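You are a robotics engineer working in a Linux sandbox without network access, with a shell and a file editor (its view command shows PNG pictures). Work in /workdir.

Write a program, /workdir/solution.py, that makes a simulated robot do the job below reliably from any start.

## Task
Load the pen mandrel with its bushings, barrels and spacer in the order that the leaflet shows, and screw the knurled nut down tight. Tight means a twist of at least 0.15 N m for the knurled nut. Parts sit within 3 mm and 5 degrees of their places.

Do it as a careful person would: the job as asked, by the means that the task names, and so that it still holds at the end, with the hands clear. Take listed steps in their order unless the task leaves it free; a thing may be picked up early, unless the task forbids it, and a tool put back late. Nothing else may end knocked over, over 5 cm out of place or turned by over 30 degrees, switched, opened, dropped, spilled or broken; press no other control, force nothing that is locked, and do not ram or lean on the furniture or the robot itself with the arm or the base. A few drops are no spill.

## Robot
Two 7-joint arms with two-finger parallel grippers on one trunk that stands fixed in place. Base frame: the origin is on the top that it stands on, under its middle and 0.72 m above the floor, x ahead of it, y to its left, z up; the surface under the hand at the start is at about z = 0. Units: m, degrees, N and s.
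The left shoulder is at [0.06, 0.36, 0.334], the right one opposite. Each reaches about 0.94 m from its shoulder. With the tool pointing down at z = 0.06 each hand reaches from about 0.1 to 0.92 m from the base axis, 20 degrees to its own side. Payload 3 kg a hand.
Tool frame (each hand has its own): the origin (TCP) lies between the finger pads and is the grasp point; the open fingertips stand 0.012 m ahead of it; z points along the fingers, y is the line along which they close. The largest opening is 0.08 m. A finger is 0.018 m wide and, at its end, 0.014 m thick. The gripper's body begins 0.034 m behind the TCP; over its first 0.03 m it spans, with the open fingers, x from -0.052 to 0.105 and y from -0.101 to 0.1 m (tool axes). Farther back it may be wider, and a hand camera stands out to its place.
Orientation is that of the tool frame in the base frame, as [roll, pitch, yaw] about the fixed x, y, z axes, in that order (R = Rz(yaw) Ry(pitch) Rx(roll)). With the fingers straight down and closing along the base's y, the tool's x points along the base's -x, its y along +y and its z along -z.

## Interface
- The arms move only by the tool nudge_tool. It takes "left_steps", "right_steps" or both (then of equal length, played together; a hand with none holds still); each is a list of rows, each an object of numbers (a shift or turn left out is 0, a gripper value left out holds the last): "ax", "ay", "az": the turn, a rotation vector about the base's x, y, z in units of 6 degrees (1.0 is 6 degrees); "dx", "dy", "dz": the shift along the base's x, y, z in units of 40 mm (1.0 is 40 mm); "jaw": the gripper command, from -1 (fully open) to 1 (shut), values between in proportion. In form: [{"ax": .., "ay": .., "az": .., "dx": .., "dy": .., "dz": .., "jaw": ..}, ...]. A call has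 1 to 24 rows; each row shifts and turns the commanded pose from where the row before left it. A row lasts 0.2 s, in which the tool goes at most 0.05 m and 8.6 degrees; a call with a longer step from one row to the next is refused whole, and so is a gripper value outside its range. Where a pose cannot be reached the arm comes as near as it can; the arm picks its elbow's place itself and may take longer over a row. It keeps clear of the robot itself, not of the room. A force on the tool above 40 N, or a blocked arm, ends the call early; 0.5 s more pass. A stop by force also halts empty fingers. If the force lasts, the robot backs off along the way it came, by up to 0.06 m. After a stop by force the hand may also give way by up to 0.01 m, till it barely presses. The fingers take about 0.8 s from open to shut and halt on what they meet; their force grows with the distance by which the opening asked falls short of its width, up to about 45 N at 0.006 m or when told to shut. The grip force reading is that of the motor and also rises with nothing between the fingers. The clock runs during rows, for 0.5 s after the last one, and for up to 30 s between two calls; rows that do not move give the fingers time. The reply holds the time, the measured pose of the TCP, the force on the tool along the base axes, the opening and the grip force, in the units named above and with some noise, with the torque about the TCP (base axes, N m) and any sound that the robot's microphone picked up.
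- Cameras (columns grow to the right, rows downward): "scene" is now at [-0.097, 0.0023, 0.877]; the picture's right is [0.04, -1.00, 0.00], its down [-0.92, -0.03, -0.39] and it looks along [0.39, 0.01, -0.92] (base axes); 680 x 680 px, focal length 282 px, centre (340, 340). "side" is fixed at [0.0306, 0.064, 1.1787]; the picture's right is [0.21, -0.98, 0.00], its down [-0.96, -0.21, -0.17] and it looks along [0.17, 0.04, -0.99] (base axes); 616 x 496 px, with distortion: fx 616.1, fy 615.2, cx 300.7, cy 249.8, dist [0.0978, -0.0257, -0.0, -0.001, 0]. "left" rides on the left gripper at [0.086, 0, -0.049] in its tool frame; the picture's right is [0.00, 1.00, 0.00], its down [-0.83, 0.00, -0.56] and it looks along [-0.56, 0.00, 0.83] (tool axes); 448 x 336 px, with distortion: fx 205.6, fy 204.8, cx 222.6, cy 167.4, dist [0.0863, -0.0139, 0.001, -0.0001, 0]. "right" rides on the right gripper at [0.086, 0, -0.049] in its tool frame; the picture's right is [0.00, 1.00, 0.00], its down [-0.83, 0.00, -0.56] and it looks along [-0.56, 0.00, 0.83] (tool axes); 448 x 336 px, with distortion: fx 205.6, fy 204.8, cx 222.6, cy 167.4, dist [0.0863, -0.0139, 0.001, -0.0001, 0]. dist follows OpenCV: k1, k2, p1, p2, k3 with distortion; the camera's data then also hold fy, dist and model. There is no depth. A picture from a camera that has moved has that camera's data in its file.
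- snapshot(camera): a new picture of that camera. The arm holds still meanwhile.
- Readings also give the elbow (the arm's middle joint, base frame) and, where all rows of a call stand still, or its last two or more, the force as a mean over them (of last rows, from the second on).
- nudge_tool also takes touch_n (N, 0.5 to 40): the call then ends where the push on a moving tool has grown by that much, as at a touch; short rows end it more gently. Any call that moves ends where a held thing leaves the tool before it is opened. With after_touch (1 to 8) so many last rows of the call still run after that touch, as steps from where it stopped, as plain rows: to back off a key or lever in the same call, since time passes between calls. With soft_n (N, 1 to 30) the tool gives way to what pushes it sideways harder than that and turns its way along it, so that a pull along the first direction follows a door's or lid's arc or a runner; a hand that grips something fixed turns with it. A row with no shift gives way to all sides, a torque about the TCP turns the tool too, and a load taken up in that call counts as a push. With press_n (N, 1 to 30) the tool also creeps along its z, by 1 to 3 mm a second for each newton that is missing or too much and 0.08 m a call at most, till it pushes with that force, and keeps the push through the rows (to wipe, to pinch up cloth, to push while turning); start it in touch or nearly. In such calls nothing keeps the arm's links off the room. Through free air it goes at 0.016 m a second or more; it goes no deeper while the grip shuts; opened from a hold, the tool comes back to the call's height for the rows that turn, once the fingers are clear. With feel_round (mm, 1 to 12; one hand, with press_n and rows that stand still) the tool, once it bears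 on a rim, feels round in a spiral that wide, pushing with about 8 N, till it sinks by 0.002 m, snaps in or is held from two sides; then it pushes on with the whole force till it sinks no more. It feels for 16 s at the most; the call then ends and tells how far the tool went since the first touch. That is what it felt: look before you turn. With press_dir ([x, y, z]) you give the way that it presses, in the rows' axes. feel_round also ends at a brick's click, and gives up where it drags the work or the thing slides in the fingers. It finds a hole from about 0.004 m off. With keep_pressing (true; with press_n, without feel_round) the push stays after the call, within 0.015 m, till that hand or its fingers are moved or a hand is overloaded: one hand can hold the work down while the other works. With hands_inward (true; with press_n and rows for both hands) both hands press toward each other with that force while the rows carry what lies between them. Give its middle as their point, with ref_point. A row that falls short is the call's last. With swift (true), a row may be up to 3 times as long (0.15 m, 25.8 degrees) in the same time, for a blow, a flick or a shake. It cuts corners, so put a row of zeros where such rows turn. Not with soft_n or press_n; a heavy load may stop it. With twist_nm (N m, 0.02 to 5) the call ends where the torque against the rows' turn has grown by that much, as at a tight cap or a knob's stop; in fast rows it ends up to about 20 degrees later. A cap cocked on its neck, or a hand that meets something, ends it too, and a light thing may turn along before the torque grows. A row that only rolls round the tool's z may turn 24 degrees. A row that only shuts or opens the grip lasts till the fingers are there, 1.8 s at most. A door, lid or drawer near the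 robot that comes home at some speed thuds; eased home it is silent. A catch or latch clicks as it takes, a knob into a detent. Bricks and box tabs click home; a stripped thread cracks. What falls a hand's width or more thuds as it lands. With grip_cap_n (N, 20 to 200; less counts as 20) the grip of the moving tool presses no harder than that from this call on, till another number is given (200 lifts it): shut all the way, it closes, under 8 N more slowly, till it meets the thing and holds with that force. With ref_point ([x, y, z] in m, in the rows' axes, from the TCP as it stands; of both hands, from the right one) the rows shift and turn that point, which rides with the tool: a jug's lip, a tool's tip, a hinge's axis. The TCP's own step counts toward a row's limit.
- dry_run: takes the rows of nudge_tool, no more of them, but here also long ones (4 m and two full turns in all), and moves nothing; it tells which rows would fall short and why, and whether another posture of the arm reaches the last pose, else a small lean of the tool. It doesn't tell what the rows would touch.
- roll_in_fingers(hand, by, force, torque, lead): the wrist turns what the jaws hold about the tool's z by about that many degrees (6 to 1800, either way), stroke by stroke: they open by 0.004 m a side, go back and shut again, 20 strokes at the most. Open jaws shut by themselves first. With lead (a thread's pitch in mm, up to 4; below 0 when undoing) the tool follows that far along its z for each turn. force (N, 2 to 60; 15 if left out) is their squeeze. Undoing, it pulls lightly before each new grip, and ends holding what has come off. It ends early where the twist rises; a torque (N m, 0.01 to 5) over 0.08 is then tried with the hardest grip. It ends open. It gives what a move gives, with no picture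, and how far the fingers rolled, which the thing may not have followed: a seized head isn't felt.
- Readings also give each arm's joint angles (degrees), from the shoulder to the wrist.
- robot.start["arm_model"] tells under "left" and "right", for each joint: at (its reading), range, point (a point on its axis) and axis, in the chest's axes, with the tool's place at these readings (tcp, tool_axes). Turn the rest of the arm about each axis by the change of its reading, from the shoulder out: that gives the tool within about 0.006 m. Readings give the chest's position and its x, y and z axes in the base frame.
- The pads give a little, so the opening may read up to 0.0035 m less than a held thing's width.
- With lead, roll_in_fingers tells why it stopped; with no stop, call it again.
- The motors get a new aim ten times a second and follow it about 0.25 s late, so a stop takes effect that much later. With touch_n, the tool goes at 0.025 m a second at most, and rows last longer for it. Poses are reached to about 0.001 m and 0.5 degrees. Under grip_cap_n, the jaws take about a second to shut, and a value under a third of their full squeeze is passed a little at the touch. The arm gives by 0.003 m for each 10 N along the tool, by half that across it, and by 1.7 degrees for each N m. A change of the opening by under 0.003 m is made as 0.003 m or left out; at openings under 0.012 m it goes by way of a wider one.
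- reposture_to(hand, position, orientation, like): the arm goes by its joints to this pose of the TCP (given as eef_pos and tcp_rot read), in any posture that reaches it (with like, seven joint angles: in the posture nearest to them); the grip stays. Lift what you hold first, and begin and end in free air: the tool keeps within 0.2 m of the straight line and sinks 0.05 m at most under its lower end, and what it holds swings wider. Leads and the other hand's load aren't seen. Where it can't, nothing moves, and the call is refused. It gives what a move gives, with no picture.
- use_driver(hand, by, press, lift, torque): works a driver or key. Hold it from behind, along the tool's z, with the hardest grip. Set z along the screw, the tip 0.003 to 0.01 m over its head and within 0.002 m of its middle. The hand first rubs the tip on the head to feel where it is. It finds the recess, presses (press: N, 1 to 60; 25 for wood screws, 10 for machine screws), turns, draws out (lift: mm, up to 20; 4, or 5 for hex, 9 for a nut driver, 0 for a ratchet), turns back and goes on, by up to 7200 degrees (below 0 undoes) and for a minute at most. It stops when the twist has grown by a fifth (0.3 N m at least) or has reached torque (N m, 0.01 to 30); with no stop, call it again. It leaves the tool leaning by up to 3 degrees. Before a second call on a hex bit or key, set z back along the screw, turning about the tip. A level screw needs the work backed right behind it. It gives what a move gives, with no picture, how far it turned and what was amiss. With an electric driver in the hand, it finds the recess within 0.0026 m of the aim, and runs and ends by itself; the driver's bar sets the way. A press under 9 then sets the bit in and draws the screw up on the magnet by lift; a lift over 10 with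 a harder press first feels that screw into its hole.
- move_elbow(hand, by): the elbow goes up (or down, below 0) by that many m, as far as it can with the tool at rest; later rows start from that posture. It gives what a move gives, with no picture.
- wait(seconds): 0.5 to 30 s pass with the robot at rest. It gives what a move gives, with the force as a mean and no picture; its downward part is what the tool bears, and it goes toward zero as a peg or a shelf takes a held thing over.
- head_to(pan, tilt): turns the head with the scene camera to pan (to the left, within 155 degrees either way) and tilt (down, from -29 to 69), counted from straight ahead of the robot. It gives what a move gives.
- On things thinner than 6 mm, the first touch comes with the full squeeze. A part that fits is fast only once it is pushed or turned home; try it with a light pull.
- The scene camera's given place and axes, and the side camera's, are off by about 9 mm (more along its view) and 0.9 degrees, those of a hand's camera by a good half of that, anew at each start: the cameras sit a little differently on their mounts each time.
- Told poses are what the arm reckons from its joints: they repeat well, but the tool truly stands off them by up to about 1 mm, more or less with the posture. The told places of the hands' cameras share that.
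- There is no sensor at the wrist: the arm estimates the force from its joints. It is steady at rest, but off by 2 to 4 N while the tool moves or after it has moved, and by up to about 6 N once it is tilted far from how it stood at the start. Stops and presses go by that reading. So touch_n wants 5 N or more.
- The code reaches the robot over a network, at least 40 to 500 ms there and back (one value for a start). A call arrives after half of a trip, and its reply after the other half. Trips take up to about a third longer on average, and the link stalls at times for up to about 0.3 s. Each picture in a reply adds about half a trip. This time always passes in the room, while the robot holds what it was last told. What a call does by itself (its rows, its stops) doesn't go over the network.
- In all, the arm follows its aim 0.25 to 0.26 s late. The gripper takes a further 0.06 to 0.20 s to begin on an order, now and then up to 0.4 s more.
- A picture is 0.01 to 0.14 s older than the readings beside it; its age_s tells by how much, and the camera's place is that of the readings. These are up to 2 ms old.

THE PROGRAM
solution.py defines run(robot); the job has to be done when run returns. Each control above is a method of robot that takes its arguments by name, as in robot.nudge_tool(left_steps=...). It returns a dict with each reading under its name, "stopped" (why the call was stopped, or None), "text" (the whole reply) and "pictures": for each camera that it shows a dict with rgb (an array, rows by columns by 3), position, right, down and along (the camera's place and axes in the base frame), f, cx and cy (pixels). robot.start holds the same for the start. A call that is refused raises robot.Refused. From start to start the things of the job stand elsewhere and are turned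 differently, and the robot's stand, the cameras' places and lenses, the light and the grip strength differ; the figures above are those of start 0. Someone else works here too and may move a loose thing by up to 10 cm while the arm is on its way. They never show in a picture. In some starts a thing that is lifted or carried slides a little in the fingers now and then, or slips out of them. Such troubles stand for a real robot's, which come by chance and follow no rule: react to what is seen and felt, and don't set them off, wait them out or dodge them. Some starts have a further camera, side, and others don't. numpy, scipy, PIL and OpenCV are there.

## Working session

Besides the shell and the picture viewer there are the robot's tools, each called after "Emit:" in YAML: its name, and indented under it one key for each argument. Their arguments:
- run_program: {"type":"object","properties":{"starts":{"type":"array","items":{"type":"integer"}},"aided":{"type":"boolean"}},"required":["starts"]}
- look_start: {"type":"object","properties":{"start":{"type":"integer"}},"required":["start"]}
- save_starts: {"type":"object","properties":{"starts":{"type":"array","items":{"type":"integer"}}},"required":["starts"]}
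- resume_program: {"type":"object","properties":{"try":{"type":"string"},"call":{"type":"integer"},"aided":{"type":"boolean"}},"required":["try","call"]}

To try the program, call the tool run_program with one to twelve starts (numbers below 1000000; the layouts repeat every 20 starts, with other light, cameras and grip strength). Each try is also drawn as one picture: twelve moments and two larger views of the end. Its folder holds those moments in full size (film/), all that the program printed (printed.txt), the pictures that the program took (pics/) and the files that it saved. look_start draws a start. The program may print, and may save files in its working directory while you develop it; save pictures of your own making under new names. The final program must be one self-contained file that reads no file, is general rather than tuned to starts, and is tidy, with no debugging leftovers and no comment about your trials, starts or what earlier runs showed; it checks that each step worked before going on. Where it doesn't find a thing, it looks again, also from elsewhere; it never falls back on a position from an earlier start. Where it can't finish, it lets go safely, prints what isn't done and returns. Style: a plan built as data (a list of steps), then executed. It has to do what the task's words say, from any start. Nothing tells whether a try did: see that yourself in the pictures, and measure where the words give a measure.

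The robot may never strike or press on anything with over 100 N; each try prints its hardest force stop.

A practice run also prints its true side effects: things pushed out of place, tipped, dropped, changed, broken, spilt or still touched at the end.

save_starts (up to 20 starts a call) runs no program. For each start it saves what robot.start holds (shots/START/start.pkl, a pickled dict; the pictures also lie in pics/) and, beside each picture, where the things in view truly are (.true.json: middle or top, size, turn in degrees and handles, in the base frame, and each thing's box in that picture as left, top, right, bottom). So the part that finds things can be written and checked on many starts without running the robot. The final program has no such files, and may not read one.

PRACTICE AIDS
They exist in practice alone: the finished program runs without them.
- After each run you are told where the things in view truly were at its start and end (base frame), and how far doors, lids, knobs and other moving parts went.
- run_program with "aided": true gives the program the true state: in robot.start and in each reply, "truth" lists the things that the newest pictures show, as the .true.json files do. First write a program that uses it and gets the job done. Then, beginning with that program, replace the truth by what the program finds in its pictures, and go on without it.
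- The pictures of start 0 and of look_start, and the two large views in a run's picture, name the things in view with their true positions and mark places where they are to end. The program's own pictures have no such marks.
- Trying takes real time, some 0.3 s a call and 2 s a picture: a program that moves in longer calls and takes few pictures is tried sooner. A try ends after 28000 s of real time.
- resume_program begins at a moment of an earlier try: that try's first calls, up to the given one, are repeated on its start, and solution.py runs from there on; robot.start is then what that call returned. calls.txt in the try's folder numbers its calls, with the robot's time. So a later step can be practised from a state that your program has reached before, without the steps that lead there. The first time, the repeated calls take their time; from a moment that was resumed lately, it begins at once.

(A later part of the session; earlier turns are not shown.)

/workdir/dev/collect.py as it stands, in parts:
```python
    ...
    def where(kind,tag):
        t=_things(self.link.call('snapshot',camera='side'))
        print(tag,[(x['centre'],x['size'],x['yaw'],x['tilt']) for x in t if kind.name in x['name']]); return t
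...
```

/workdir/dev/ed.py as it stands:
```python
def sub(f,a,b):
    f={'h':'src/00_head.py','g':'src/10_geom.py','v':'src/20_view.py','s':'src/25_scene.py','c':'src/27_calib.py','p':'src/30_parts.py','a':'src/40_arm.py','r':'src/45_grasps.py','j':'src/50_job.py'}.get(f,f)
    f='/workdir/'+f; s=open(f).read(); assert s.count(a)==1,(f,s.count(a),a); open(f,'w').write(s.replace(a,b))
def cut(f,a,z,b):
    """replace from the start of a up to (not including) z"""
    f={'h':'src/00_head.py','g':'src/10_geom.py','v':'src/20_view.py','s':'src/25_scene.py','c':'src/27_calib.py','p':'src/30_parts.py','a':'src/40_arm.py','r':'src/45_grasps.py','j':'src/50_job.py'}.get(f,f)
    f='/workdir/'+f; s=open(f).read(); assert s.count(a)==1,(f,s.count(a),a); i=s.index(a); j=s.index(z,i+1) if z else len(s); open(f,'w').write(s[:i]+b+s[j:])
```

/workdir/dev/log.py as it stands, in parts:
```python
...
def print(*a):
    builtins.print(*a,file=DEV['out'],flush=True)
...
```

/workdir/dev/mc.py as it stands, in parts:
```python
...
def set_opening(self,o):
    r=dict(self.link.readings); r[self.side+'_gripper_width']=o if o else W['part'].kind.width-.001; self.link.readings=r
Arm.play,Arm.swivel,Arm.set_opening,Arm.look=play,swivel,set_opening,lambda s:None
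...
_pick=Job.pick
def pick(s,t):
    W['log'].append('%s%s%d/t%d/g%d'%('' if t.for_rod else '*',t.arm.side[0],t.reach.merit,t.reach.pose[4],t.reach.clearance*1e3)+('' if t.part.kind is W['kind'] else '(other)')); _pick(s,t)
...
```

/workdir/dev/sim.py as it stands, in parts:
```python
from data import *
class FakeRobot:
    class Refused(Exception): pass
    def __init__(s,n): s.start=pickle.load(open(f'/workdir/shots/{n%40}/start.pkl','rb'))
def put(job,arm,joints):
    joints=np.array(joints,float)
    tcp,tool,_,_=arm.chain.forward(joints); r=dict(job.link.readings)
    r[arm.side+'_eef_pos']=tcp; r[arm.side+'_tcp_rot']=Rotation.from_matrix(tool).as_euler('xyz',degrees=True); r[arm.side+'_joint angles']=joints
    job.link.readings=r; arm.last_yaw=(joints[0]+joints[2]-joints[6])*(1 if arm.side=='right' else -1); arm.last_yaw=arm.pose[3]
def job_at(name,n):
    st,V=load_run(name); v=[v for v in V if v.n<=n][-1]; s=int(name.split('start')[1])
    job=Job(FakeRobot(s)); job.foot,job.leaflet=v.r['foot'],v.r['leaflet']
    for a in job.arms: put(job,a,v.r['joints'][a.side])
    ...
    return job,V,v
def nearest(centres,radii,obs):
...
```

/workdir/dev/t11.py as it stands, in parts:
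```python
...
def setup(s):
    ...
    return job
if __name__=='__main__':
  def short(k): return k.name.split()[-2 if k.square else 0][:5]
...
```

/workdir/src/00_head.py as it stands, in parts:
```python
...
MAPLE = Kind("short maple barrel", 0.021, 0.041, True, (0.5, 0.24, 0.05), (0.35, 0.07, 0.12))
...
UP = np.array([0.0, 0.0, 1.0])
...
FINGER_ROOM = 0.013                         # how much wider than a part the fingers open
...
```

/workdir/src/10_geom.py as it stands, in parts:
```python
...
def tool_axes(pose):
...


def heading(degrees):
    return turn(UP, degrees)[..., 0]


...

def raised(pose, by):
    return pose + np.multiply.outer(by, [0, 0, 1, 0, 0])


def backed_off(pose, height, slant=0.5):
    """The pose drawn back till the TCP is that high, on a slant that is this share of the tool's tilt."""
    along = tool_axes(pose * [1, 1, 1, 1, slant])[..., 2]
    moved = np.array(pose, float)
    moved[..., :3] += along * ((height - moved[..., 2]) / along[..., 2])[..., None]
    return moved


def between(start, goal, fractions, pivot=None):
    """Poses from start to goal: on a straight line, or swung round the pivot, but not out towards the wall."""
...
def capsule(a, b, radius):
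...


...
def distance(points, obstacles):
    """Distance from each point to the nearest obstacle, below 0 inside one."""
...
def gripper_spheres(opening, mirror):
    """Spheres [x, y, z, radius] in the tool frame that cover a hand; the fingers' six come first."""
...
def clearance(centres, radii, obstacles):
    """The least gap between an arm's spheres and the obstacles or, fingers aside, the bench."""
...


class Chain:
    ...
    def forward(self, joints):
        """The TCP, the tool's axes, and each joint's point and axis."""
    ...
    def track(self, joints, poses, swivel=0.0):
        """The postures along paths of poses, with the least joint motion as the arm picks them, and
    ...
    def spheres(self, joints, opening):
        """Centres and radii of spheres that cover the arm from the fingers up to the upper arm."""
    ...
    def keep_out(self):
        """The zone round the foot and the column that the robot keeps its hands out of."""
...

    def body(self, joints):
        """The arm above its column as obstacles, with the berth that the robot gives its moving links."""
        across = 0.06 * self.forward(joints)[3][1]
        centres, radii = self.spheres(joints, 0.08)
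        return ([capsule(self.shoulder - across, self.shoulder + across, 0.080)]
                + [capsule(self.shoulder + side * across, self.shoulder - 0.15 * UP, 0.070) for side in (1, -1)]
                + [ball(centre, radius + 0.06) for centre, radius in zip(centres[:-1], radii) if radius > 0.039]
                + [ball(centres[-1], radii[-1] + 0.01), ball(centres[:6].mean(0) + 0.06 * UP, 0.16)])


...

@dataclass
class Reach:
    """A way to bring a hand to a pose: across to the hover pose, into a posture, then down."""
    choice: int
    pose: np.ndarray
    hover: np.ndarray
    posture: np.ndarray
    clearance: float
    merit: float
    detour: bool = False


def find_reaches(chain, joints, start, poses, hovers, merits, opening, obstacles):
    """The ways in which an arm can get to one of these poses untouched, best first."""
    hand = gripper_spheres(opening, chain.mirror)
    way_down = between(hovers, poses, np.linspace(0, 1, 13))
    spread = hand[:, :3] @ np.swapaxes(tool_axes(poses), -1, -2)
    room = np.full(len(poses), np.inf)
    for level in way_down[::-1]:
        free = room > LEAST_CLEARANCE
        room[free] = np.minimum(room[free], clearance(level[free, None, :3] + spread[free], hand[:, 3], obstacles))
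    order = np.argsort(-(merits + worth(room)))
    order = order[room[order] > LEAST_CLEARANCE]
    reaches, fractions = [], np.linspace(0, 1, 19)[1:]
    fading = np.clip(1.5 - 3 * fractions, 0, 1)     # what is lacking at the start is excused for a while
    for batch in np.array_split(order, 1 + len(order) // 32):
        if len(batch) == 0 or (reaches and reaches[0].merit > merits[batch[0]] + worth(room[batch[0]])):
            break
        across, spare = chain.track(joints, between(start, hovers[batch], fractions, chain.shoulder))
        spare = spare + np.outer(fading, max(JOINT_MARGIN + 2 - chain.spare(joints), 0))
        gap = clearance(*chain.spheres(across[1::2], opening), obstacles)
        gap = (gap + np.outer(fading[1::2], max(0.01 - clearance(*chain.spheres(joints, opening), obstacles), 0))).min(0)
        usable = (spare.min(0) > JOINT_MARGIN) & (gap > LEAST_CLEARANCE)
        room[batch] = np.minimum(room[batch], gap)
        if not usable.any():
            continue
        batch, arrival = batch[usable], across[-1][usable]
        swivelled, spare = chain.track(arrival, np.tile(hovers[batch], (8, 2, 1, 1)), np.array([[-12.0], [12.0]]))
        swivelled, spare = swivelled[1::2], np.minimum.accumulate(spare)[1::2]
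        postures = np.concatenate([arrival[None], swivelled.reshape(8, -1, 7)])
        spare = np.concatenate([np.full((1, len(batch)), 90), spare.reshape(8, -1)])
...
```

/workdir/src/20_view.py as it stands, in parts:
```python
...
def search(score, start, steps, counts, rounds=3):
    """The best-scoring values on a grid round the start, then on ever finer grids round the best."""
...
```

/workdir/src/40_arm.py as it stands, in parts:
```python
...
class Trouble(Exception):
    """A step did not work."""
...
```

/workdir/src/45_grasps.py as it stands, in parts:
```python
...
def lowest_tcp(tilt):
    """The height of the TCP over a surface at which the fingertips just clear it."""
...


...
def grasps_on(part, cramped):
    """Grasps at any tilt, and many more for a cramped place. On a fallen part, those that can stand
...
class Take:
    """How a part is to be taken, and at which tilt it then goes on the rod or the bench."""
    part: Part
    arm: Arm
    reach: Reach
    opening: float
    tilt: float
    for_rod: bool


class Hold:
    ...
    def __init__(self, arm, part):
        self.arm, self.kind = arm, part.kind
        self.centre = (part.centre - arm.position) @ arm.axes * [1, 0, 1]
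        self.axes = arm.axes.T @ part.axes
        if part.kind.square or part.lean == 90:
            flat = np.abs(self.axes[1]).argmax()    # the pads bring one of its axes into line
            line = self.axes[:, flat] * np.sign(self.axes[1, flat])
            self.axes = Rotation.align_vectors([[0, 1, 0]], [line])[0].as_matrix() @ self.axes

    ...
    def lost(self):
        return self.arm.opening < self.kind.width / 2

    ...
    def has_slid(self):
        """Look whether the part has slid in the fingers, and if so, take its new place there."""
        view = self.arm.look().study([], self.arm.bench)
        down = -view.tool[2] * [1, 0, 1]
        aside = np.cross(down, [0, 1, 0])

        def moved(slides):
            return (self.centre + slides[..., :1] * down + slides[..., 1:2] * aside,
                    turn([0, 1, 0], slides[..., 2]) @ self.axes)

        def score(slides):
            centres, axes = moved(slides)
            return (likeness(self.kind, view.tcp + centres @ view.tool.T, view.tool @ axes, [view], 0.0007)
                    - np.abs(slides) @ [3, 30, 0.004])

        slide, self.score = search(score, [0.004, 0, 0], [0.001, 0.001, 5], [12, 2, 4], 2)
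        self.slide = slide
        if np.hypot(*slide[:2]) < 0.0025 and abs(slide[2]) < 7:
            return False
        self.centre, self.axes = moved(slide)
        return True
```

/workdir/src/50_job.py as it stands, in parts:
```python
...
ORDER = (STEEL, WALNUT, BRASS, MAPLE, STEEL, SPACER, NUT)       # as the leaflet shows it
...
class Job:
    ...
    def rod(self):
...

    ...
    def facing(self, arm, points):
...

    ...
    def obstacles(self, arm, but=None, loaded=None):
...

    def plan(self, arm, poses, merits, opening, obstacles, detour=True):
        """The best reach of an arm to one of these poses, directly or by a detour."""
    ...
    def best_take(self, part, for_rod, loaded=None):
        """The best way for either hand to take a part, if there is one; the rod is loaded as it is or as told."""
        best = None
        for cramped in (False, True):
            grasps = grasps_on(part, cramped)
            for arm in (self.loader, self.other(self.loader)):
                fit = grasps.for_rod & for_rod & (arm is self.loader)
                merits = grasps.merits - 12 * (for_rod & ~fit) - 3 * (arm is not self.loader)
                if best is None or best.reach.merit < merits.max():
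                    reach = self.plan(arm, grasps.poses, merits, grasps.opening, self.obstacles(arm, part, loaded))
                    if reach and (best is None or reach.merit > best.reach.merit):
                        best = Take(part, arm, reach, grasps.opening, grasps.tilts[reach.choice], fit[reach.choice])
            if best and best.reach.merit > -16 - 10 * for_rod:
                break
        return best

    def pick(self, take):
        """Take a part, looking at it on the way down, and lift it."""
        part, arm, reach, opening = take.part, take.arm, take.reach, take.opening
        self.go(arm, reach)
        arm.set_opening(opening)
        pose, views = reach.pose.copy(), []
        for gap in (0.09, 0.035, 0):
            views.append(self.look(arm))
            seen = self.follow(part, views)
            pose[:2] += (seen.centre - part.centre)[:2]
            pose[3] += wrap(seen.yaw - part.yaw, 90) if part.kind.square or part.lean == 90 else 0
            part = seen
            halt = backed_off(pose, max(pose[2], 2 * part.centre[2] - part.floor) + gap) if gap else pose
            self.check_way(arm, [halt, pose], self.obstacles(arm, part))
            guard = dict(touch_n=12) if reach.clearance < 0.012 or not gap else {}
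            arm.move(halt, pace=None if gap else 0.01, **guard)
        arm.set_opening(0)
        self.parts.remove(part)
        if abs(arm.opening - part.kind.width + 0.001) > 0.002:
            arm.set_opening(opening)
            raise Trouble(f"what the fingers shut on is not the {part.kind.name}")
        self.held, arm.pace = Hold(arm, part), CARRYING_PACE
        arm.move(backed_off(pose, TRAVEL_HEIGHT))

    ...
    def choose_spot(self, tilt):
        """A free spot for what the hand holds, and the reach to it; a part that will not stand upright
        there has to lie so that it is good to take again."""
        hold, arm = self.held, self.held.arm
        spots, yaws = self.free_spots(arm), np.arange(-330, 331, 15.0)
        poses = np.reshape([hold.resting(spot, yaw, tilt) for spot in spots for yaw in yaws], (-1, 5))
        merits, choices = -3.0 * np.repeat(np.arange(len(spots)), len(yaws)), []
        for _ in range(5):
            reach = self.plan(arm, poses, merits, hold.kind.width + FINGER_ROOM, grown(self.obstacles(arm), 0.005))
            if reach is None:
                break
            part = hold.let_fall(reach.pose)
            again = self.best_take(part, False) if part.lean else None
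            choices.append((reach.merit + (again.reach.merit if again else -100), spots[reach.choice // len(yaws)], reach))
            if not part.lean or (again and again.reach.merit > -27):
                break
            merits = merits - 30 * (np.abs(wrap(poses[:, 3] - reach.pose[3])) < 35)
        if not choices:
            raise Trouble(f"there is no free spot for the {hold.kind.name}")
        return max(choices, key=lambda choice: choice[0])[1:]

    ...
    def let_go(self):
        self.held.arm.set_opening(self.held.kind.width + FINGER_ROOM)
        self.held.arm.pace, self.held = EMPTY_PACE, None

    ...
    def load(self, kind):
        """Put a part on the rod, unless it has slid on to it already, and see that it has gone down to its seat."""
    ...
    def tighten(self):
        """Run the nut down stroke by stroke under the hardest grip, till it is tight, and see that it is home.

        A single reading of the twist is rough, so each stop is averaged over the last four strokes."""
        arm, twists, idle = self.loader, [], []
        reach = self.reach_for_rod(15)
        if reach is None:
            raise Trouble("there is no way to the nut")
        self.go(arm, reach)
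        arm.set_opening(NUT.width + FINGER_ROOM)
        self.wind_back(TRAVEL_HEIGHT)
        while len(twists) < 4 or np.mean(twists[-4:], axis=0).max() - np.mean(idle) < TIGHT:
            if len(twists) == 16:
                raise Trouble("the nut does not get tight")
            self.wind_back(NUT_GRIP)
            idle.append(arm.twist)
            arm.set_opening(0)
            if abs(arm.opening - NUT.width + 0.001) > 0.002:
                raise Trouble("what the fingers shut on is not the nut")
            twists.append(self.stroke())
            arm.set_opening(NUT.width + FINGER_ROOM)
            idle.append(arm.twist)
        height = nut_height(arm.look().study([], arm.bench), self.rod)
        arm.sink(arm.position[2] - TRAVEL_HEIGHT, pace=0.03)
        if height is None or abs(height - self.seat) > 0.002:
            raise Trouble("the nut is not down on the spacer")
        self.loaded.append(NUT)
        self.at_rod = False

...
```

```bash
cd /workdir; sed -i "s/for arm in job.arms: print(arm.side); why(job,part,arm,z=.033,yaws=.*/for arm in job.arms[1:]: print(arm.side,part); why(job,part,arm,z=.033,tilts=range(-55,76,10),yaws=[-75,-60,-52,-45,-37,-30,-22,-15,0,90,105,120,127,135,142,150,157,165,180])/" dev/t23.py; python dev/t23.py
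```

```text
right Part(kind=Kind(name='short maple barrel', width=0.021, height=0.041, square=True, colour=(0.5, 0.24, 0.05), colour_spread=(0.35, 0.07, 0.12), hub=0.0), centre=array([0.128, 0.266, 0.021]), yaw=-136.0, lean=0.0, score=0.0)
          -55     -45     -35     -25     -15      -5       5      15      25      35      45      55      65      75
  -75 Kb-123  Kb-113  Kw-105   Ob-99  Ob-101   Ow-91   Kc-73   Oc-66   Kc-53   Kc-38   Kc-21   Mw-29   Mw-33   Mw-32 
  -60 Kw-135  Kw-137  Ow-125  Ow-120  Ow-115  Kc-102   Kc-89   Oc-76   Kc-59   Kc-42   Mw-23   Mw-35   Mw-36   Mw-41 
  -52 Kw-142  Kw-144  Kw-127  Ow-127  Ow-124  Kc-105   Oc-92   Oc-80   Kc-60   Kc-42   Kc-23   Mw-10   Mb-14   Mb-27 
  -45 Kw-128  Kw-130  Kw-121  Ow-115  Ow-127   Kc-97   Oc-93   Oc-82   Kc-59   Kc-41   Kc-23    Kc-3   Mw-17   Mb-27 
  -37 Kb-122  Kw-114  Kw-111  Ob-107  Ow-120   Ow-97   Oc-85   Oc-82   Kc-55   Kc-39   Kc-22    Kc-3   Mb-17   Mb-19 
  -30 Kb-127  Kw-126  Kw-111  Ob-104  Ow-114   Ow-96   Oc-78   Oc-79   Oc-52   Kc-37   Kc-21    Kf-5    Kf-5    Kf-5 
  -22 Kw-131  Kw-132  Kw-120  Ow-117  Ow-107   Ow-94   Oc-71   Oc-75   Oc-51   Kc-34   Kc-19    Kf-9    Kf-9    Kf-9 
  -15 Kb-131  Kb-129  Kw-119  Ow-114  Ob-105   Ow-93   Oc-66   Oc-70   Oc-50   Kc-30   Kc-18   Kf-11   Kf-12   Kf-12 
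    0 Kb-112  Kb-111  Kb-111  Ow-109  Ow-109   Ow-88   Ow-55   Oc-59   Oc-48   Kb-28   Kb-21   Kf-17   Kf-17   Kf-17 
   90  Bc-24   Kf-10    Kf-9   Kk-15   Ok-37   Ok-58   Ow-89  Ow-108  Ow-106  Kw-121  Kw-126  Kb-125  Kb-125  Kb-129 
  105  Mw-29   Mw-19    Mc-5   Kk-14   Ok-34   Ok-61   Ow-91  Ob-101   Ob-99  Kw-106  Kw-119  Kb-123  Kb-122  Kw-133 
  120  Mw-35   Mw-23    Mc-1   Kk-12   Ok-31   Ok-61   Ow-95  Ow-115  Ow-120  Ow-125  Kw-137  Kw-135  Kw-134  Kw-136 
  127  Bc-24    Mw-6     Kk0   Kk-11   Ok-30   Ok-60   Ow-96  Ow-123  Ow-129  Kw-127  Kw-146  Kw-144  Kw-144  Kw-145 
  135  Bc-24    Bc-5    Kk-1   Kk-12   Ok-29   Ok-59   Ow-97  Ow-127  Ow-115  Kw-121  Kw-130  Kw-128  Kw-128  Kw-144 
  142  Bc-24    Bc-5    Kk-2   Kk-13   Ok-29   Ok-59   Ow-97  Ow-121  Ob-105  Kw-112  Kw-116  Kb-124  Kb-123  Kw-132 
  150  Bc-24    Bc-5    Kf-4   Kk-14   Ok-30   Ok-60   Ow-96  Ow-114  Ob-104  Ob-100  Kb-118  Kb-127  Kb-128  Kb-128 
  157  Bc-24    Kf-8    Kf-7   Kk-15   Ok-31   Ok-61   Ow-95  Ow-108  Ow-116  Ob-102  Kb-119  Kb-121  Kb-120  Kb-125 
  165  Bc-24   Kf-11   Kf-11   Kk-15   Ok-33   Ok-61   Ow-93  Ob-105  Ow-114  Ow-115  Kb-129  Kb-131  Kb-131  Kb-129 
  180  Bc-24   Kb-21   Kb-28   Kb-36   Kb-44   Ok-59   Ow-88  Ob-105  Ow-109  Kb-111  Kb-111  Kb-112  Kb-116  Kb-116 
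None
```

```bash
cd /workdir; cat > dev/t26.py <<'E'
from sim import *
from t11 import setup
def top(job,part,loaded=None,n=14):
  g=grasps_on(part,True)
  for arm in job.arms:
    obs=job.obstacles(arm,part,loaded)+job.arms[0].chain.keep_out()+job.arms[1].chain.keep_out()
    poses=g.poses; ok=np.abs(poses[:,3]-job.facing(arm,poses))<205; poses=poses[ok]; h=gripper_spheres(g.opening,arm.chain.mirror)
    room=clearance(poses[:,None,:3]+h[:,:3]@np.swapaxes(tool_axes(poses),-1,-2),h[:,3],obs)
    for i in np.argsort(-room)[:n]:
        p=poses[i]
        if room[i]<-.004: break
        out=[]
        for slant in (.5,1):
            way=between(backed_off(p,.255,slant),p,np.linspace(0,1,13)); c=way[:,None,:3]+h[:,:3]@tool_axes(p).T
            out.append('%.0f'%(clearance(c,h[:,3],obs).min()*1e3))
        hov=backed_off(p,.255); J,sp=arm.chain.track(arm.midway_posture,between(arm.midway,hov,np.linspace(0,1,19)[1:],arm.chain.shoulder))
        Jd,spd=arm.chain.track(J[-1],between(hov,p,np.linspace(0,1,13)))
        print(arm.side,p.round(3),'%.1f'%(room[i]*1e3),out,'spare %.0f %.0f'%(sp.min(),spd.min()),Jd[-1].round(),nearest(*arm.chain.spheres(Jd,g.opening),obs))
if __name__=='__main__':
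    job=setup(5); part=[p for p in job.parts if p.kind is MAPLE][0]; print([(p.kind.name,p.centre) for p in job.parts]); job.parts=[part]; job.loaded=list(ORDER[:3]); top(job,part,n=24)
E
python dev/t26.py
```

```text
[('steel bushing', array([0.129, 0.038, 0.007])), ('long walnut barrel', array([ 0.071, -0.074,  0.027])), ('brass bushing', array([0.167, 0.192, 0.006])), ('short maple barrel', array([0.128, 0.266, 0.021])), ('steel bushing', array([ 0.212, -0.09 ,  0.007])), ('spacer', array([ 0.141, -0.132,  0.006])), ('knurled nut', array([ 0.136, -0.034,  0.007]))]
left [  0.134   0.26    0.034 134.    -35.   ] 6.9 ['7', '7'] spare -23 -30 [-22. -56. 111. 171.  75.  76. 135.] gap 2.5 mm obstacle 3 [-0.09  0.    0.55] sphere (np.int64(12), np.int64(42))
left [   0.134    0.26     0.034 -226.     -35.   ] 6.9 ['7', '7'] spare 4 -5 [  68.    5.  -14.  178.   11.   32. -183.] gap 6.9 mm obstacle 43 [0.025 0.36  0.055] sphere (np.int64(12), np.int64(24))
left [  0.131   0.263   0.034 -46.     60.   ] 5.8 ['-32', '-31'] spare 21 12 [ 14.  24.  28. 162. -13.  59.  13.] gap -32.5 mm obstacle 38 [0.2   0.1   0.092] sphere (np.int64(7), np.int64(31))
left [  0.134   0.26    0.034 142.    -35.   ] 5.7 ['6', '5'] spare -23 -29 [-26. -55. 111. 172.  76.  77. 139.] gap -2.2 mm obstacle 38 [0.2   0.1   0.092] sphere (np.int64(12), np.int64(40))
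left [   0.134    0.26     0.034 -218.     -35.   ] 5.7 ['6', '5'] spare 3 -5 [  69.    5.  -17.  178.   18.   32. -184.] gap 5.7 mm obstacle 43 [0.025 0.36  0.055] sphere (np.int64(12), np.int64(24))
left [   0.131    0.263    0.034 -226.     -40.   ] 4.9 ['5', '-3'] spare 5 -2 [  67.    8.  -13.  175.   10.   37. -184.] gap 6.4 mm obstacle 36 [0.2  0.1  0.01] sphere (np.int64(12), np.int64(28))
left [  0.134   0.26    0.034 142.    -40.   ] 4.9 ['5', '-13'] spare -23 -28 [-31. -56. 112. 169.  71.  79. 138.] gap -22.7 mm obstacle 3 [-0.09  0.    0.55] sphere (np.int64(12), np.int64(44))
left [  0.131   0.263   0.034 134.    -40.   ] 4.9 ['5', '-3'] spare -24 -30 [-26. -57. 113. 169.  71.  79. 135.] gap -4.0 mm obstacle 3 [-0.09  0.    0.55] sphere (np.int64(12), np.int64(42))
left [   0.134    0.26     0.034 -218.     -40.   ] 4.9 ['5', '-13'] spare 5 -1 [  66.    8.  -15.  175.   16.   38. -184.] gap 6.7 mm obstacle 42 [0.06  0.36  0.099] sphere (np.int64(12), np.int64(3))
left [  0.134   0.26    0.034 -46.     55.   ] 4.3 ['-22', '-32'] spare 20 10 [ 14.  21.  29. 164. -12.  54.  12.] gap -22.5 mm obstacle 38 [0.2   0.1   0.092] sphere (np.int64(7), np.int64(31))
left [  0.134   0.26    0.034 -38.     55.   ] 4.3 ['-11', '-24'] spare 20 9 [ 12.  20.  27. 165.  -7.  53.  11.] gap -10.8 mm obstacle 38 [0.2   0.1   0.092] sphere (np.int64(8), np.int64(31))
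left [  0.134   0.26    0.034 134.    -40.   ] 3.6 ['4', '-4'] spare -24 -29 [-27. -57. 113. 168.  71.  78. 135.] gap -8.3 mm obstacle 3 [-0.09  0.    0.55] sphere (np.int64(12), np.int64(44))
left [   0.134    0.26     0.034 -226.     -40.   ] 3.6 ['4', '-4'] spare 5 -1 [  66.    8.  -13.  175.   10.   38. -183.] gap 3.6 mm obstacle 36 [0.2  0.1  0.01] sphere (np.int64(12), np.int64(28))
left [  0.134   0.26    0.034 150.    -35.   ] 3.2 ['3', '3'] spare -26 -28 [-30. -54. 110. 172.  77.  77. 142.] gap -14.6 mm obstacle 38 [0.2   0.1   0.092] sphere (np.int64(12), np.int64(40))
left [   0.134    0.26     0.034 -210.     -35.   ] 3.2 ['3', '3'] spare 3 -5 [  70.    5.  -19.  178.   25.   33. -185.] gap 3.2 mm obstacle 42 [0.06  0.36  0.099] sphere (np.int64(12), np.int64(3))
left [  0.131   0.263   0.034 134.    -35.   ] 3.1 ['3', '3'] spare -23 -31 [-21. -56. 111. 172.  76.  76. 135.] gap 3.1 mm obstacle 43 [0.025 0.36  0.055] sphere (np.int64(12), np.int64(24))
left [   0.131    0.263    0.034 -226.     -35.   ] 3.1 ['3', '3'] spare 4 -5 [  69.    5.  -15.  179.   11.   32. -183.] gap 3.1 mm obstacle 43 [0.025 0.36  0.055] sphere (np.int64(12), np.int64(24))
left [  0.134   0.26    0.034 150.    -40.   ] 3.0 ['3', '-2'] spare -26 -27 [-36. -54. 112. 169.  73.  80. 141.] gap -32.4 mm obstacle 38 [0.2   0.1   0.092] sphere (np.int64(12), np.int64(40))
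left [   0.134    0.26     0.034 -210.     -40.   ] 3.0 ['3', '-2'] spare 4 -2 [  66.    8.  -17.  175.   23.   38. -185.] gap 3.0 mm obstacle 42 [0.06  0.36  0.099] sphere (np.int64(12), np.int64(3))
left [  0.134   0.26    0.034 -46.     60.   ] 2.8 ['-34', '-28'] spare 21 13 [ 14.  24.  28. 161. -13.  59.  13.] gap -33.6 mm obstacle 38 [0.2   0.1   0.092] sphere (np.int64(7), np.int64(31))
left [  0.131   0.263   0.034 142.    -40.   ] 2.7 ['3', '-9'] spare -23 -28 [-31. -56. 112. 169.  72.  79. 138.] gap -19.5 mm obstacle 3 [-0.09  0.    0.55] sphere (np.int64(12), np.int64(44))
left [   0.131    0.263    0.034 -218.     -40.   ] 2.7 ['3', '-9'] spare 4 -2 [  66.    8.  -15.  175.   17.   38. -184.] gap 2.7 mm obstacle 42 [0.06  0.36  0.099] sphere (np.int64(12), np.int64(3))
left [  0.134   0.26    0.034 -30.     55.   ] 2.5 ['-1', '-4'] spare 20 8 [ 10.  20.  26. 166.  -2.  52.  10.] gap -1.0 mm obstacle 38 [0.2   0.1   0.092] sphere (np.int64(6), np.int64(17))
left [   0.128    0.266    0.034 -226.     -40.   ] 2.5 ['2', '-0'] spare 4 -2 [  67.    8.  -14.  176.   11.   37. -184.] gap 2.5 mm obstacle 42 [0.06  0.36  0.099] sphere (np.int64(12), np.int64(3))
right [  0.134   0.26    0.034 134.    -35.   ] 6.9 ['7', '6'] spare 21 9 [  50.   45.   34.  116.   48.   10. -109.] gap -6.6 mm obstacle 15 [0.06  0.36  0.334] sphere (np.int64(11), np.int64(40))
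right [  0.134   0.26    0.034 -46.     60.   ] 6.1 ['-13', '-21'] spare 22 -1 [ 35.  53.  43. 113.  82.  24.  27.] gap -27.6 mm obstacle 38 [0.2   0.1   0.092] sphere (np.int64(12), np.int64(38))
right [  0.134   0.26    0.034 -38.     60.   ] 6.0 ['-18', '-23'] spare 20 -2 [ 34.  55.  43. 112.  66.  28.  36.] gap -28.7 mm obstacle 38 [0.2   0.1   0.092] sphere (np.int64(12), np.int64(38))
right [  0.134   0.26    0.034 -38.     65.   ] 5.9 ['-24', '-68'] spare 19 -2 [ 33.  56.  42. 111.  69.  33.  32.] gap -25.7 mm obstacle 38 [0.2   0.1   0.092] sphere (np.int64(12), np.int64(38))
right [  0.131   0.263   0.034 -46.     60.   ] 5.8 ['-10', '-23'] spare 22 -2 [ 36.  54.  43. 112.  82.  24.  27.] gap -25.4 mm obstacle 38 [0.2   0.1   0.092] sphere (np.int64(12), np.int64(38))
right [  0.134   0.26    0.034 142.    -35.   ] 5.7 ['6', '5'] spare 21 10 [  50.   45.   32.  115.   41.   17. -110.] gap -4.1 mm obstacle 15 [0.06  0.36  0.334] sphere (np.int64(10), np.int64(40))
right [  0.131   0.263   0.034 134.    -40.   ] 4.9 ['5', '-10'] spare 21 10 [  51.   45.   33.  114.   65.   14. -124.] gap -10.5 mm obstacle 15 [0.06  0.36  0.334] sphere (np.int64(11), np.int64(40))
right [  0.134   0.26    0.034 142.    -40.   ] 4.9 ['5', '-13'] spare 21 11 [  50.   45.   31.  114.   55.   20. -122.] gap -2.9 mm obstacle 15 [0.06  0.36  0.334] sphere (np.int64(11), np.int64(40))
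right [  0.134   0.26    0.034 -46.     55.   ] 4.3 ['-3', '-20'] spare 22 -2 [ 36.  53.  45. 113.  77.  18.  33.] gap -22.9 mm obstacle 38 [0.2   0.1   0.092] sphere (np.int64(11), np.int64(37))
right [  0.134   0.26    0.034 -38.     55.   ] 4.3 ['-9', '-24'] spare 21 -2 [ 35.  54.  44. 113.  61.  23.  42.] gap -26.8 mm obstacle 38 [0.2   0.1   0.092] sphere (np.int64(12), np.int64(38))
right [  0.134   0.26    0.034 134.    -40.   ] 3.6 ['4', '-13'] spare 21 10 [  51.   44.   32.  114.   65.   14. -125.] gap -7.5 mm obstacle 15 [0.06  0.36  0.334] sphere (np.int64(11), np.int64(40))
right [  0.134   0.26    0.034 150.    -35.   ] 3.2 ['3', '3'] spare 21 11 [  49.   45.   31.  113.   35.   23. -111.] gap -3.5 mm obstacle 15 [0.06  0.36  0.334] sphere (np.int64(10), np.int64(40))
right [  0.131   0.263   0.034 -46.     65.   ] 3.2 ['-18', '-26'] spare 22 -1 [ 35.  54.  42. 112.  86.  30.  23.] gap -32.0 mm obstacle 38 [0.2   0.1   0.092] sphere (np.int64(12), np.int64(38))
right [  0.131   0.263   0.034 134.    -35.   ] 3.1 ['3', '3'] spare 21 9 [  50.   45.   34.  116.   47.   10. -108.] gap -8.1 mm obstacle 15 [0.06  0.36  0.334] sphere (np.int64(11), np.int64(40))
right [  0.134   0.26    0.034 150.    -40.   ] 3.0 ['3', '-2'] spare 21 11 [  50.   45.   30.  112.   46.   26. -121.] gap -3.9 mm obstacle 38 [0.2   0.1   0.092] sphere (np.int64(12), np.int64(38))
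right [  0.131   0.263   0.034 142.    -40.   ] 2.7 ['3', '-9'] spare 21 11 [  51.   45.   31.  113.   54.   20. -122.] gap -5.8 mm obstacle 15 [0.06  0.36  0.334] sphere (np.int64(11), np.int64(40))
right [  0.134   0.26    0.034 -30.     55.   ] 2.5 ['-1', '-4'] spare 16 -1 [ 35.  54.  42. 111.  48.  30.  48.] gap -22.1 mm obstacle 38 [0.2   0.1   0.092] sphere (np.int64(12), np.int64(38))
right [  0.128   0.266   0.034 134.    -40.   ] 2.5 ['2', '-7'] spare 21 9 [  51.   45.   33.  114.   64.   14. -124.] gap -13.4 mm obstacle 15 [0.06  0.36  0.334] sphere (np.int64(11), np.int64(40))
right [  0.134   0.26    0.034 -30.     60.   ] 2.4 ['-3', '-35'] spare 15 -1 [ 34.  56.  42. 109.  53.  34.  43.] gap -18.0 mm obstacle 38 [0.2   0.1   0.092] sphere (np.int64(12), np.int64(38))
right [  0.134   0.26    0.034 -30.     65.   ] 2.2 ['-3', '-123'] spare 14 -2 [ 33.  57.  41. 108.  56.  38.  39.] gap -10.7 mm obstacle 38 [0.2   0.1   0.092] sphere (np.int64(12), np.int64(38))
right [  0.134   0.26    0.034 126.    -30.   ] 2.2 ['2', '2'] spare 21 10 [ 51.  44.  33. 119.  31.   3. -85.] gap 2.2 mm obstacle 43 [0.025 0.36  0.055] sphere (np.int64(12), np.int64(26))
right [  0.134   0.26    0.034 -46.     65.   ] 2.1 ['-19', '-29'] spare 22 -1 [ 34.  54.  42. 113.  85.  30.  23.] gap -33.1 mm obstacle 38 [0.2   0.1   0.092] sphere (np.int64(12), np.int64(38))
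right [  0.131   0.263   0.034 -38.     60.   ] 2.0 ['-15', '-20'] spare 20 -2 [ 34.  55.  43. 111.  66.  28.  37.] gap -27.5 mm obstacle 38 [0.2   0.1   0.092] sphere (np.int64(12), np.int64(38))
right [  0.131   0.263   0.034 -38.     65.   ] 1.9 ['-22', '-66'] spare 19 -2 [ 34.  56.  42. 111.  69.  33.  32.] gap -25.7 mm obstacle 38 [0.2   0.1   0.092] sphere (np.int64(12), np.int64(38))
```

```bash
cd /workdir/dev; cat > t27.py <<'E'
from sim import *
S=pickle.load(open('dryS.pkl','rb')); job=Job(FakeRobot(7)); L,R=job.arms
ko=L.chain.keep_out(); sh=L.chain.shoulder; across=L.chain.forward(L.parked)[3][1]; print(across,sh)
T=[(o,c,r) for w,o,p,op,(c,r) in S if w=='other' and (distance(c[:37],ko)-r[:37]).min()>.006]
print(len(T),sum(t[0] for t in T))
C=np.array([t[1][:45] for t in T]); Rr=T[0][2][:45]; O=np.array([t[0] for t in T])
def model(v): return [capsule(sh-v[0]*across,sh+v[1]*across,v[2]),capsule(sh+v[3]*across,sh-.15*UP,v[4]),capsule(sh-v[3]*across,sh-.15*UP,v[5]),capsule(sh*[1,1,0],sh*[1,1,0]+.24*UP,v[6])]
def res(v): return (distance(C,model(v))-Rr).min(1)*1e3
from scipy.optimize import least_squares
v0=[.06,.06,.08,.06,.07,.07,.06]
f=least_squares(res,v0,loss='soft_l1',f_scale=3,x_scale=.01); print(f.x.round(4))
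for v in (v0,f.x,[.06,.06,.068,.06,.06,.06,.06]):
  r=res(v)
  for o in (0,1): print(o,np.percentile(r[O==o],[0,5,25,50,75,95,100]).round(1))
g=distance(C,model(f.x))-Rr; i=g.argmin(1); r=res(f.x)
for k in np.unique(i): print(k,(i==k).sum(),np.percentile(r[i==k],[0,25,50,75,100]).round())
E
python t27.py
```

```text
[-0.407  0.914  0.   ] [0.06  0.36  0.334]
16 12
[0.1   0.06  0.041 0.051 0.07  0.054 0.09 ]
0 [-36.2 -35.7 -33.6   8.   53.2  64.1  66.8]
1 [-19.6 -19.6 -18.5 -15.6  -7.   -1.6  -0.2]
0 [-23.9 -23.  -19.4   0.6  23.5  34.3  37.1]
1 [-8.4 -8.  -5.6  0.5  5.  10.5 15.3]
0 [-24.2 -23.7 -21.6  14.   53.2  64.1  66.8]
1 [-7.6 -7.6 -7.  -4.2  5.  10.4 11.8]
3 1 [19. 19. 19. 19. 19.]
6 1 [37. 37. 37. 37. 37.]
36 1 [6. 6. 6. 6. 6.]
40 9 [-24.  -8.  -0.   5.  15.]
41 4 [-8. -6. -4. -2.  2.]
```

```bash
cd /workdir; cat > /tmp/e.py <<'E'
import sys; sys.path.insert(0,'/workdir/dev')
from ed import *
sub('g','self.shoulder + across, 0.080)]','self.shoulder + across, 0.068)]')
sub('g','self.shoulder - 0.15 * UP, 0.070) for','self.shoulder - 0.15 * UP, 0.062) for')
cut('r','@dataclass\nclass Grasps:','@dataclass\nclass Take:','''@dataclass
class Grasps:
    """Ways to take a part that is this wide between the pads: the hand's poses, the tilt at which each
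    would put it down or on the rod, and whether it is fit for the rod."""
    span: float
    opening: float
    poses: np.ndarray
    merits: np.ndarray
    tilts: np.ndarray
    for_rod: np.ndarray


CRAMPED_TILTS = np.arange(-45, 66, 5.0)
MERE_MOVE = -35         # the merit of a grasp that leaves a fallen part lying


def combinations(*choices):
    return [values.ravel() for values in np.meshgrid(*choices)]


def grasps_at(part, span, opening, places, yaw, tilt, merits, put, for_rod):
    """The grasps at these places, with the fingertips clear of the floor and the palm clear of the part."""
    heights = np.maximum(places[:, 2], part.floor + lowest_tcp(tilt) + 0.004 * (part.floor > 0.01))
    poses, palm = np.c_[places[:, :2], heights, yaw, tilt], gripper_spheres(opening, 1)[6:28]
    centres = poses[:, None, :3] + palm[:, :3] @ np.swapaxes(tool_axes(poses), -1, -2)
    clear = (distance(centres, [part.obstacle]) - palm[:, 3]).min(1) > 0.002
    return Grasps(span, opening, poses[clear], (merits - 0.12 * np.abs(tilt))[clear], put[clear], for_rod[clear])


def side_grasps(part, cramped):
    """Grasps across a part's bore at any tilt, and many more for a cramped place. On a fallen part,
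    those that can stand it up again are preferred."""
    kind, lying = part.kind, part.lean == 90
    if lying or kind.square:
        faces = part.yaw + np.arange(-540, 541, 180 if lying else 90)
        skews = np.arange(-32, 33, 8) if cramped else (0, -12, 12)
    else:
        faces, skews = np.arange(-360, 360, 7.5 if cramped else 10.0), (0,)
    leeway = kind.height / 2 if lying else 0.012 if kind.square else 0.007      # how far off its middle it still holds
    face, skew, tilt, aside = combinations(faces, skews, CRAMPED_TILTS if cramped else np.arange(-40, 61, 10.0),
                                           np.linspace(-1, 1, 7 if kind.square else 5) if cramped else (0,))

    lean = part.lean * (np.cos(np.radians(face - part.yaw)) if lying else 1)
    choices = np.stack([tilt - lean + turns * (360 if kind.hub else 180) for turns in (-1, 0, 1)])
    limited = np.clip(choices, np.minimum(tilt, -40 if kind.square else -30), np.maximum(tilt, 50))
    best = np.abs(choices - limited).argmin(0)[None]
    upright, put = np.take_along_axis(choices, best, 0)[0], np.take_along_axis(limited, best, 0)[0]
    useful = (np.abs(upright - put) <= 11) | ((part.lean == 180) & (np.abs(put - tilt) >= 80))

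    offset, lift = aside * leeway, kind.square * (kind.height / 2 - 0.008)
    if lying and kind.square:       # a barrel is stood up by the end that is to be its top
        top = np.sign(tilt - put)
        offset, lift = offset if cramped else 0.010 * top * useful, 0
        useful &= offset * top > 0.005
        aside = np.maximum(np.abs(offset) - 0.010, 0) / (leeway - 0.010)
    for_rod = useful & (np.abs(upright - put) < 1) & (np.abs(skew) < 20) & (np.abs(put) < 55) & (np.abs(aside) < 0.7)
    if kind.hub:
        for_rod &= (tilt == 0) & (aside == 0)
    return grasps_at(part, kind.width, kind.width * (1.32 if kind.square else 1) + 0.012,
                     part.centre + heading(face) * offset[:, None] + lift * UP, face + skew, tilt,
                     -0.3 * np.abs(skew) - 14 * aside ** 2 + MERE_MOVE * ~useful, np.where(useful, put, tilt), for_rod)


def end_grasps(part):
    """Grasps on the ends of a fallen part, to move it from where its sides can't be got at."""
    kind = part.kind
    face, skew, tilt, aside = combinations(part.yaw + np.arange(-450, 451, 180), np.arange(-30, 31, 7.5), CRAMPED_TILTS,
                                           np.linspace(-1, 1, 5))
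    return grasps_at(part, kind.height, np.hypot(kind.height, kind.width) + 0.008,
                     part.centre + heading(face) * aside[:, None] * kind.width / 2, face + skew, tilt,
                     -0.3 * np.abs(skew) - 14 * aside ** 2 + MERE_MOVE, tilt, np.zeros(len(tilt), bool))


def grasps_on(part):
    """Sets of grasps on a part, the plainest first."""
    yield side_grasps(part, cramped=False)
    yield side_grasps(part, cramped=True)
    if part.lean == 90:
        yield end_grasps(part)


''')
sub('r','''    reach: Reach
    opening: float
    tilt: float
''','''    reach: Reach
    span: float
    opening: float
    tilt: float
''')
sub('r','''        self.arm, self.kind = arm, part.kind
''','''        self.arm, self.kind, self.span = arm, part.kind, arm.opening
''')
sub('r','return self.arm.opening < self.kind.width / 2','return self.arm.opening < min(self.kind.width, self.kind.height) / 2')
sub('r','''        slide, self.score = search(score, [0.004, 0, 0], [0.001, 0.001, 5], [12, 2, 4], 2)
        self.slide = slide
''','''        slide = search(score, [0.004, 0, 0], [0.001, 0.001, 5], [12, 2, 4], 2)[0]
''')
sub('j','''        for cramped in (False, True):
            grasps = grasps_on(part, cramped)
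''','''        for grasps in grasps_on(part):
''')
sub('j','best = Take(part, arm, reach, grasps.opening, grasps','best = Take(part, arm, reach, grasps.span, grasps.opening, grasps')
sub('j','''        if abs(arm.opening - part.kind.width + 0.001) > 0.002:
            arm.set_opening(opening)''','''        if abs(arm.opening - take.span + 0.001) > (0.008 if part.lean == 90 and not take.for_rod else 0.002):
            arm.set_opening(opening)''')
sub('j','reach = self.plan(arm, poses, merits, hold.kind.width + FINGER_ROOM,','reach = self.plan(arm, poses, merits, hold.span + FINGER_ROOM,')
sub('j','self.held.arm.set_opening(self.held.kind.width + FINGER_ROOM)','self.held.arm.set_opening(self.held.span + FINGER_ROOM)')
sub('j','''        """A free spot for what the hand holds, and the reach to it; a part that will not stand upright
        there has to lie so that it is good to take again."""''','''        """A free spot for what the hand holds and the reach to it, at this tilt or else at a smaller one.
        A part that will not stand upright there has to lie so that it is good to take again."""''')
sub('j','''        if not choices:
            raise Trouble(f"there is no free spot for the {hold.kind.name}")
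        return max(''','''        if not choices and abs(tilt) > 15:
            return self.choose_spot(tilt - 8 * np.sign(tilt))
        if not choices:
            raise Trouble(f"there is no free spot for the {hold.kind.name}")
        return max(''')
sub('j','abs(height - self.seat) > 0.002:','abs(height - self.seat) > 0.003:')
cut('g','def raised(pose, by):','def backed_off','')
E
python /tmp/e.py; sed -i "s/o if o else W\['part'\].kind.width-.001/o if o else W['span']-.001/; s/^def pick(s,t):/def pick(s,t):\n    W['span']=t.span/" dev/mc.py; (python dev/t11.py 0 5 3 & python dev/mc.py 31,41,58,92,98,138,140,144,88,100; wait)
```

```text
0 right | steel:r-1/t0/g33 walnu:r-6/t30/g30 brass:r-6/t-20/g19 maple:r-42/t-30/g4 steel:r-6/t0/g22 space:r0/t0/g45 knurl:r-3/t0/g34 11s
31 ok   L10 [0.25 0.15] 6 nut [273 158  32] yaw -116 lean 90 *r-78/t-40/g8 *l-37/t-30/g7 r0/t0/g45 51s
5 right steel:*r-22/t-15/g9 ->[ 0.33 -0.05](4) | steel:r0/t0/g45 walnu:r-22/t40/g9 brass:r-18/t0/g8 maple:r-38/t-35/g3 steel:r-2/t10/g34 space:r-6/t30/g27 knurl:r-12/t0/g11 48s
3 right | steel:r-2/t0/g32 walnu:r-13/t50/g16 brass:r-3/t20/g30 maple:r-15/t-30/g9 steel:r-3/t20/g34 space:r-5/t-20/g26 knurl:*l-29/t-25/g10 ->[ 0.35 -0.1 ](4) knurl:r0/t0/g40 32s
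41 ok   L13 [0.25 0.15] 6 nut [198 179   7] yaw 36 lean 180 *r-78/t5/g4 *r-34/t-30/g7 *l-40/t50/g7 r0/t0/g45 185s
58 FAIL L10 [0.25 0.15] 2 brass [200 169   8] yaw -130 lean 90 !neither hand reaches the brass bushing !neither hand reaches the brass bushing !neither hand reaches the brass bushing !neither hand reaches the brass bushing 12s
92 FAIL L8 [0.25 0.15] 4 steel [225 216   6] yaw -179 lean 90 !neither hand reaches the steel bushing !neither hand reaches the steel bushing !neither hand reaches the steel bushing !neither hand reaches the steel bushing 14s
98 ok   L6 [0.25 0.15] 6 nut [269 177  32] yaw -163 lean 90 *r-75/t-40/g8 *r-39/t50/g7 r0/t0/g45 105s
138 FAIL L12 [0.25 0.15] 4 steel [224 170  26] yaw -119 lean 90 *r-4/t-10/g24(other) !neither hand reaches the steel bushing !neither hand reaches the steel bushing !neither hand reaches the steel bushing !neither hand reaches the steel bushing 24s
140 ok   L12 [0.25 0.15] 4 steel [297 102   6] yaw -101 lean 90 *r-77/t0/g4 *r-34/t-30/g7 r0/t0/g38 53s
144 FAIL L6 [0.25 0.15] 5 spacer [202 162   6] yaw -156 lean 0 !neither hand reaches the spacer !neither hand reaches the spacer !neither hand reaches the spacer !neither hand reaches the spacer 19s
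88 FAIL L10 [0.25 0.15] 1 walnut [132 285  10] yaw -66 lean 90 *r-37/t-25/g3(other) !er hand reaches the long walnut barrel !er hand reaches the long walnut barrel !er hand reaches the long walnut barrel !er hand reaches the long walnut barrel 53s
100 FAIL L15 [ 0.2  -0.05] 5 spacer [ 97 -53   6] yaw -2 lean 0 !neither hand reaches the spacer !neither hand reaches the spacer !neither hand reaches the spacer !neither hand reaches the spacer 18s
```

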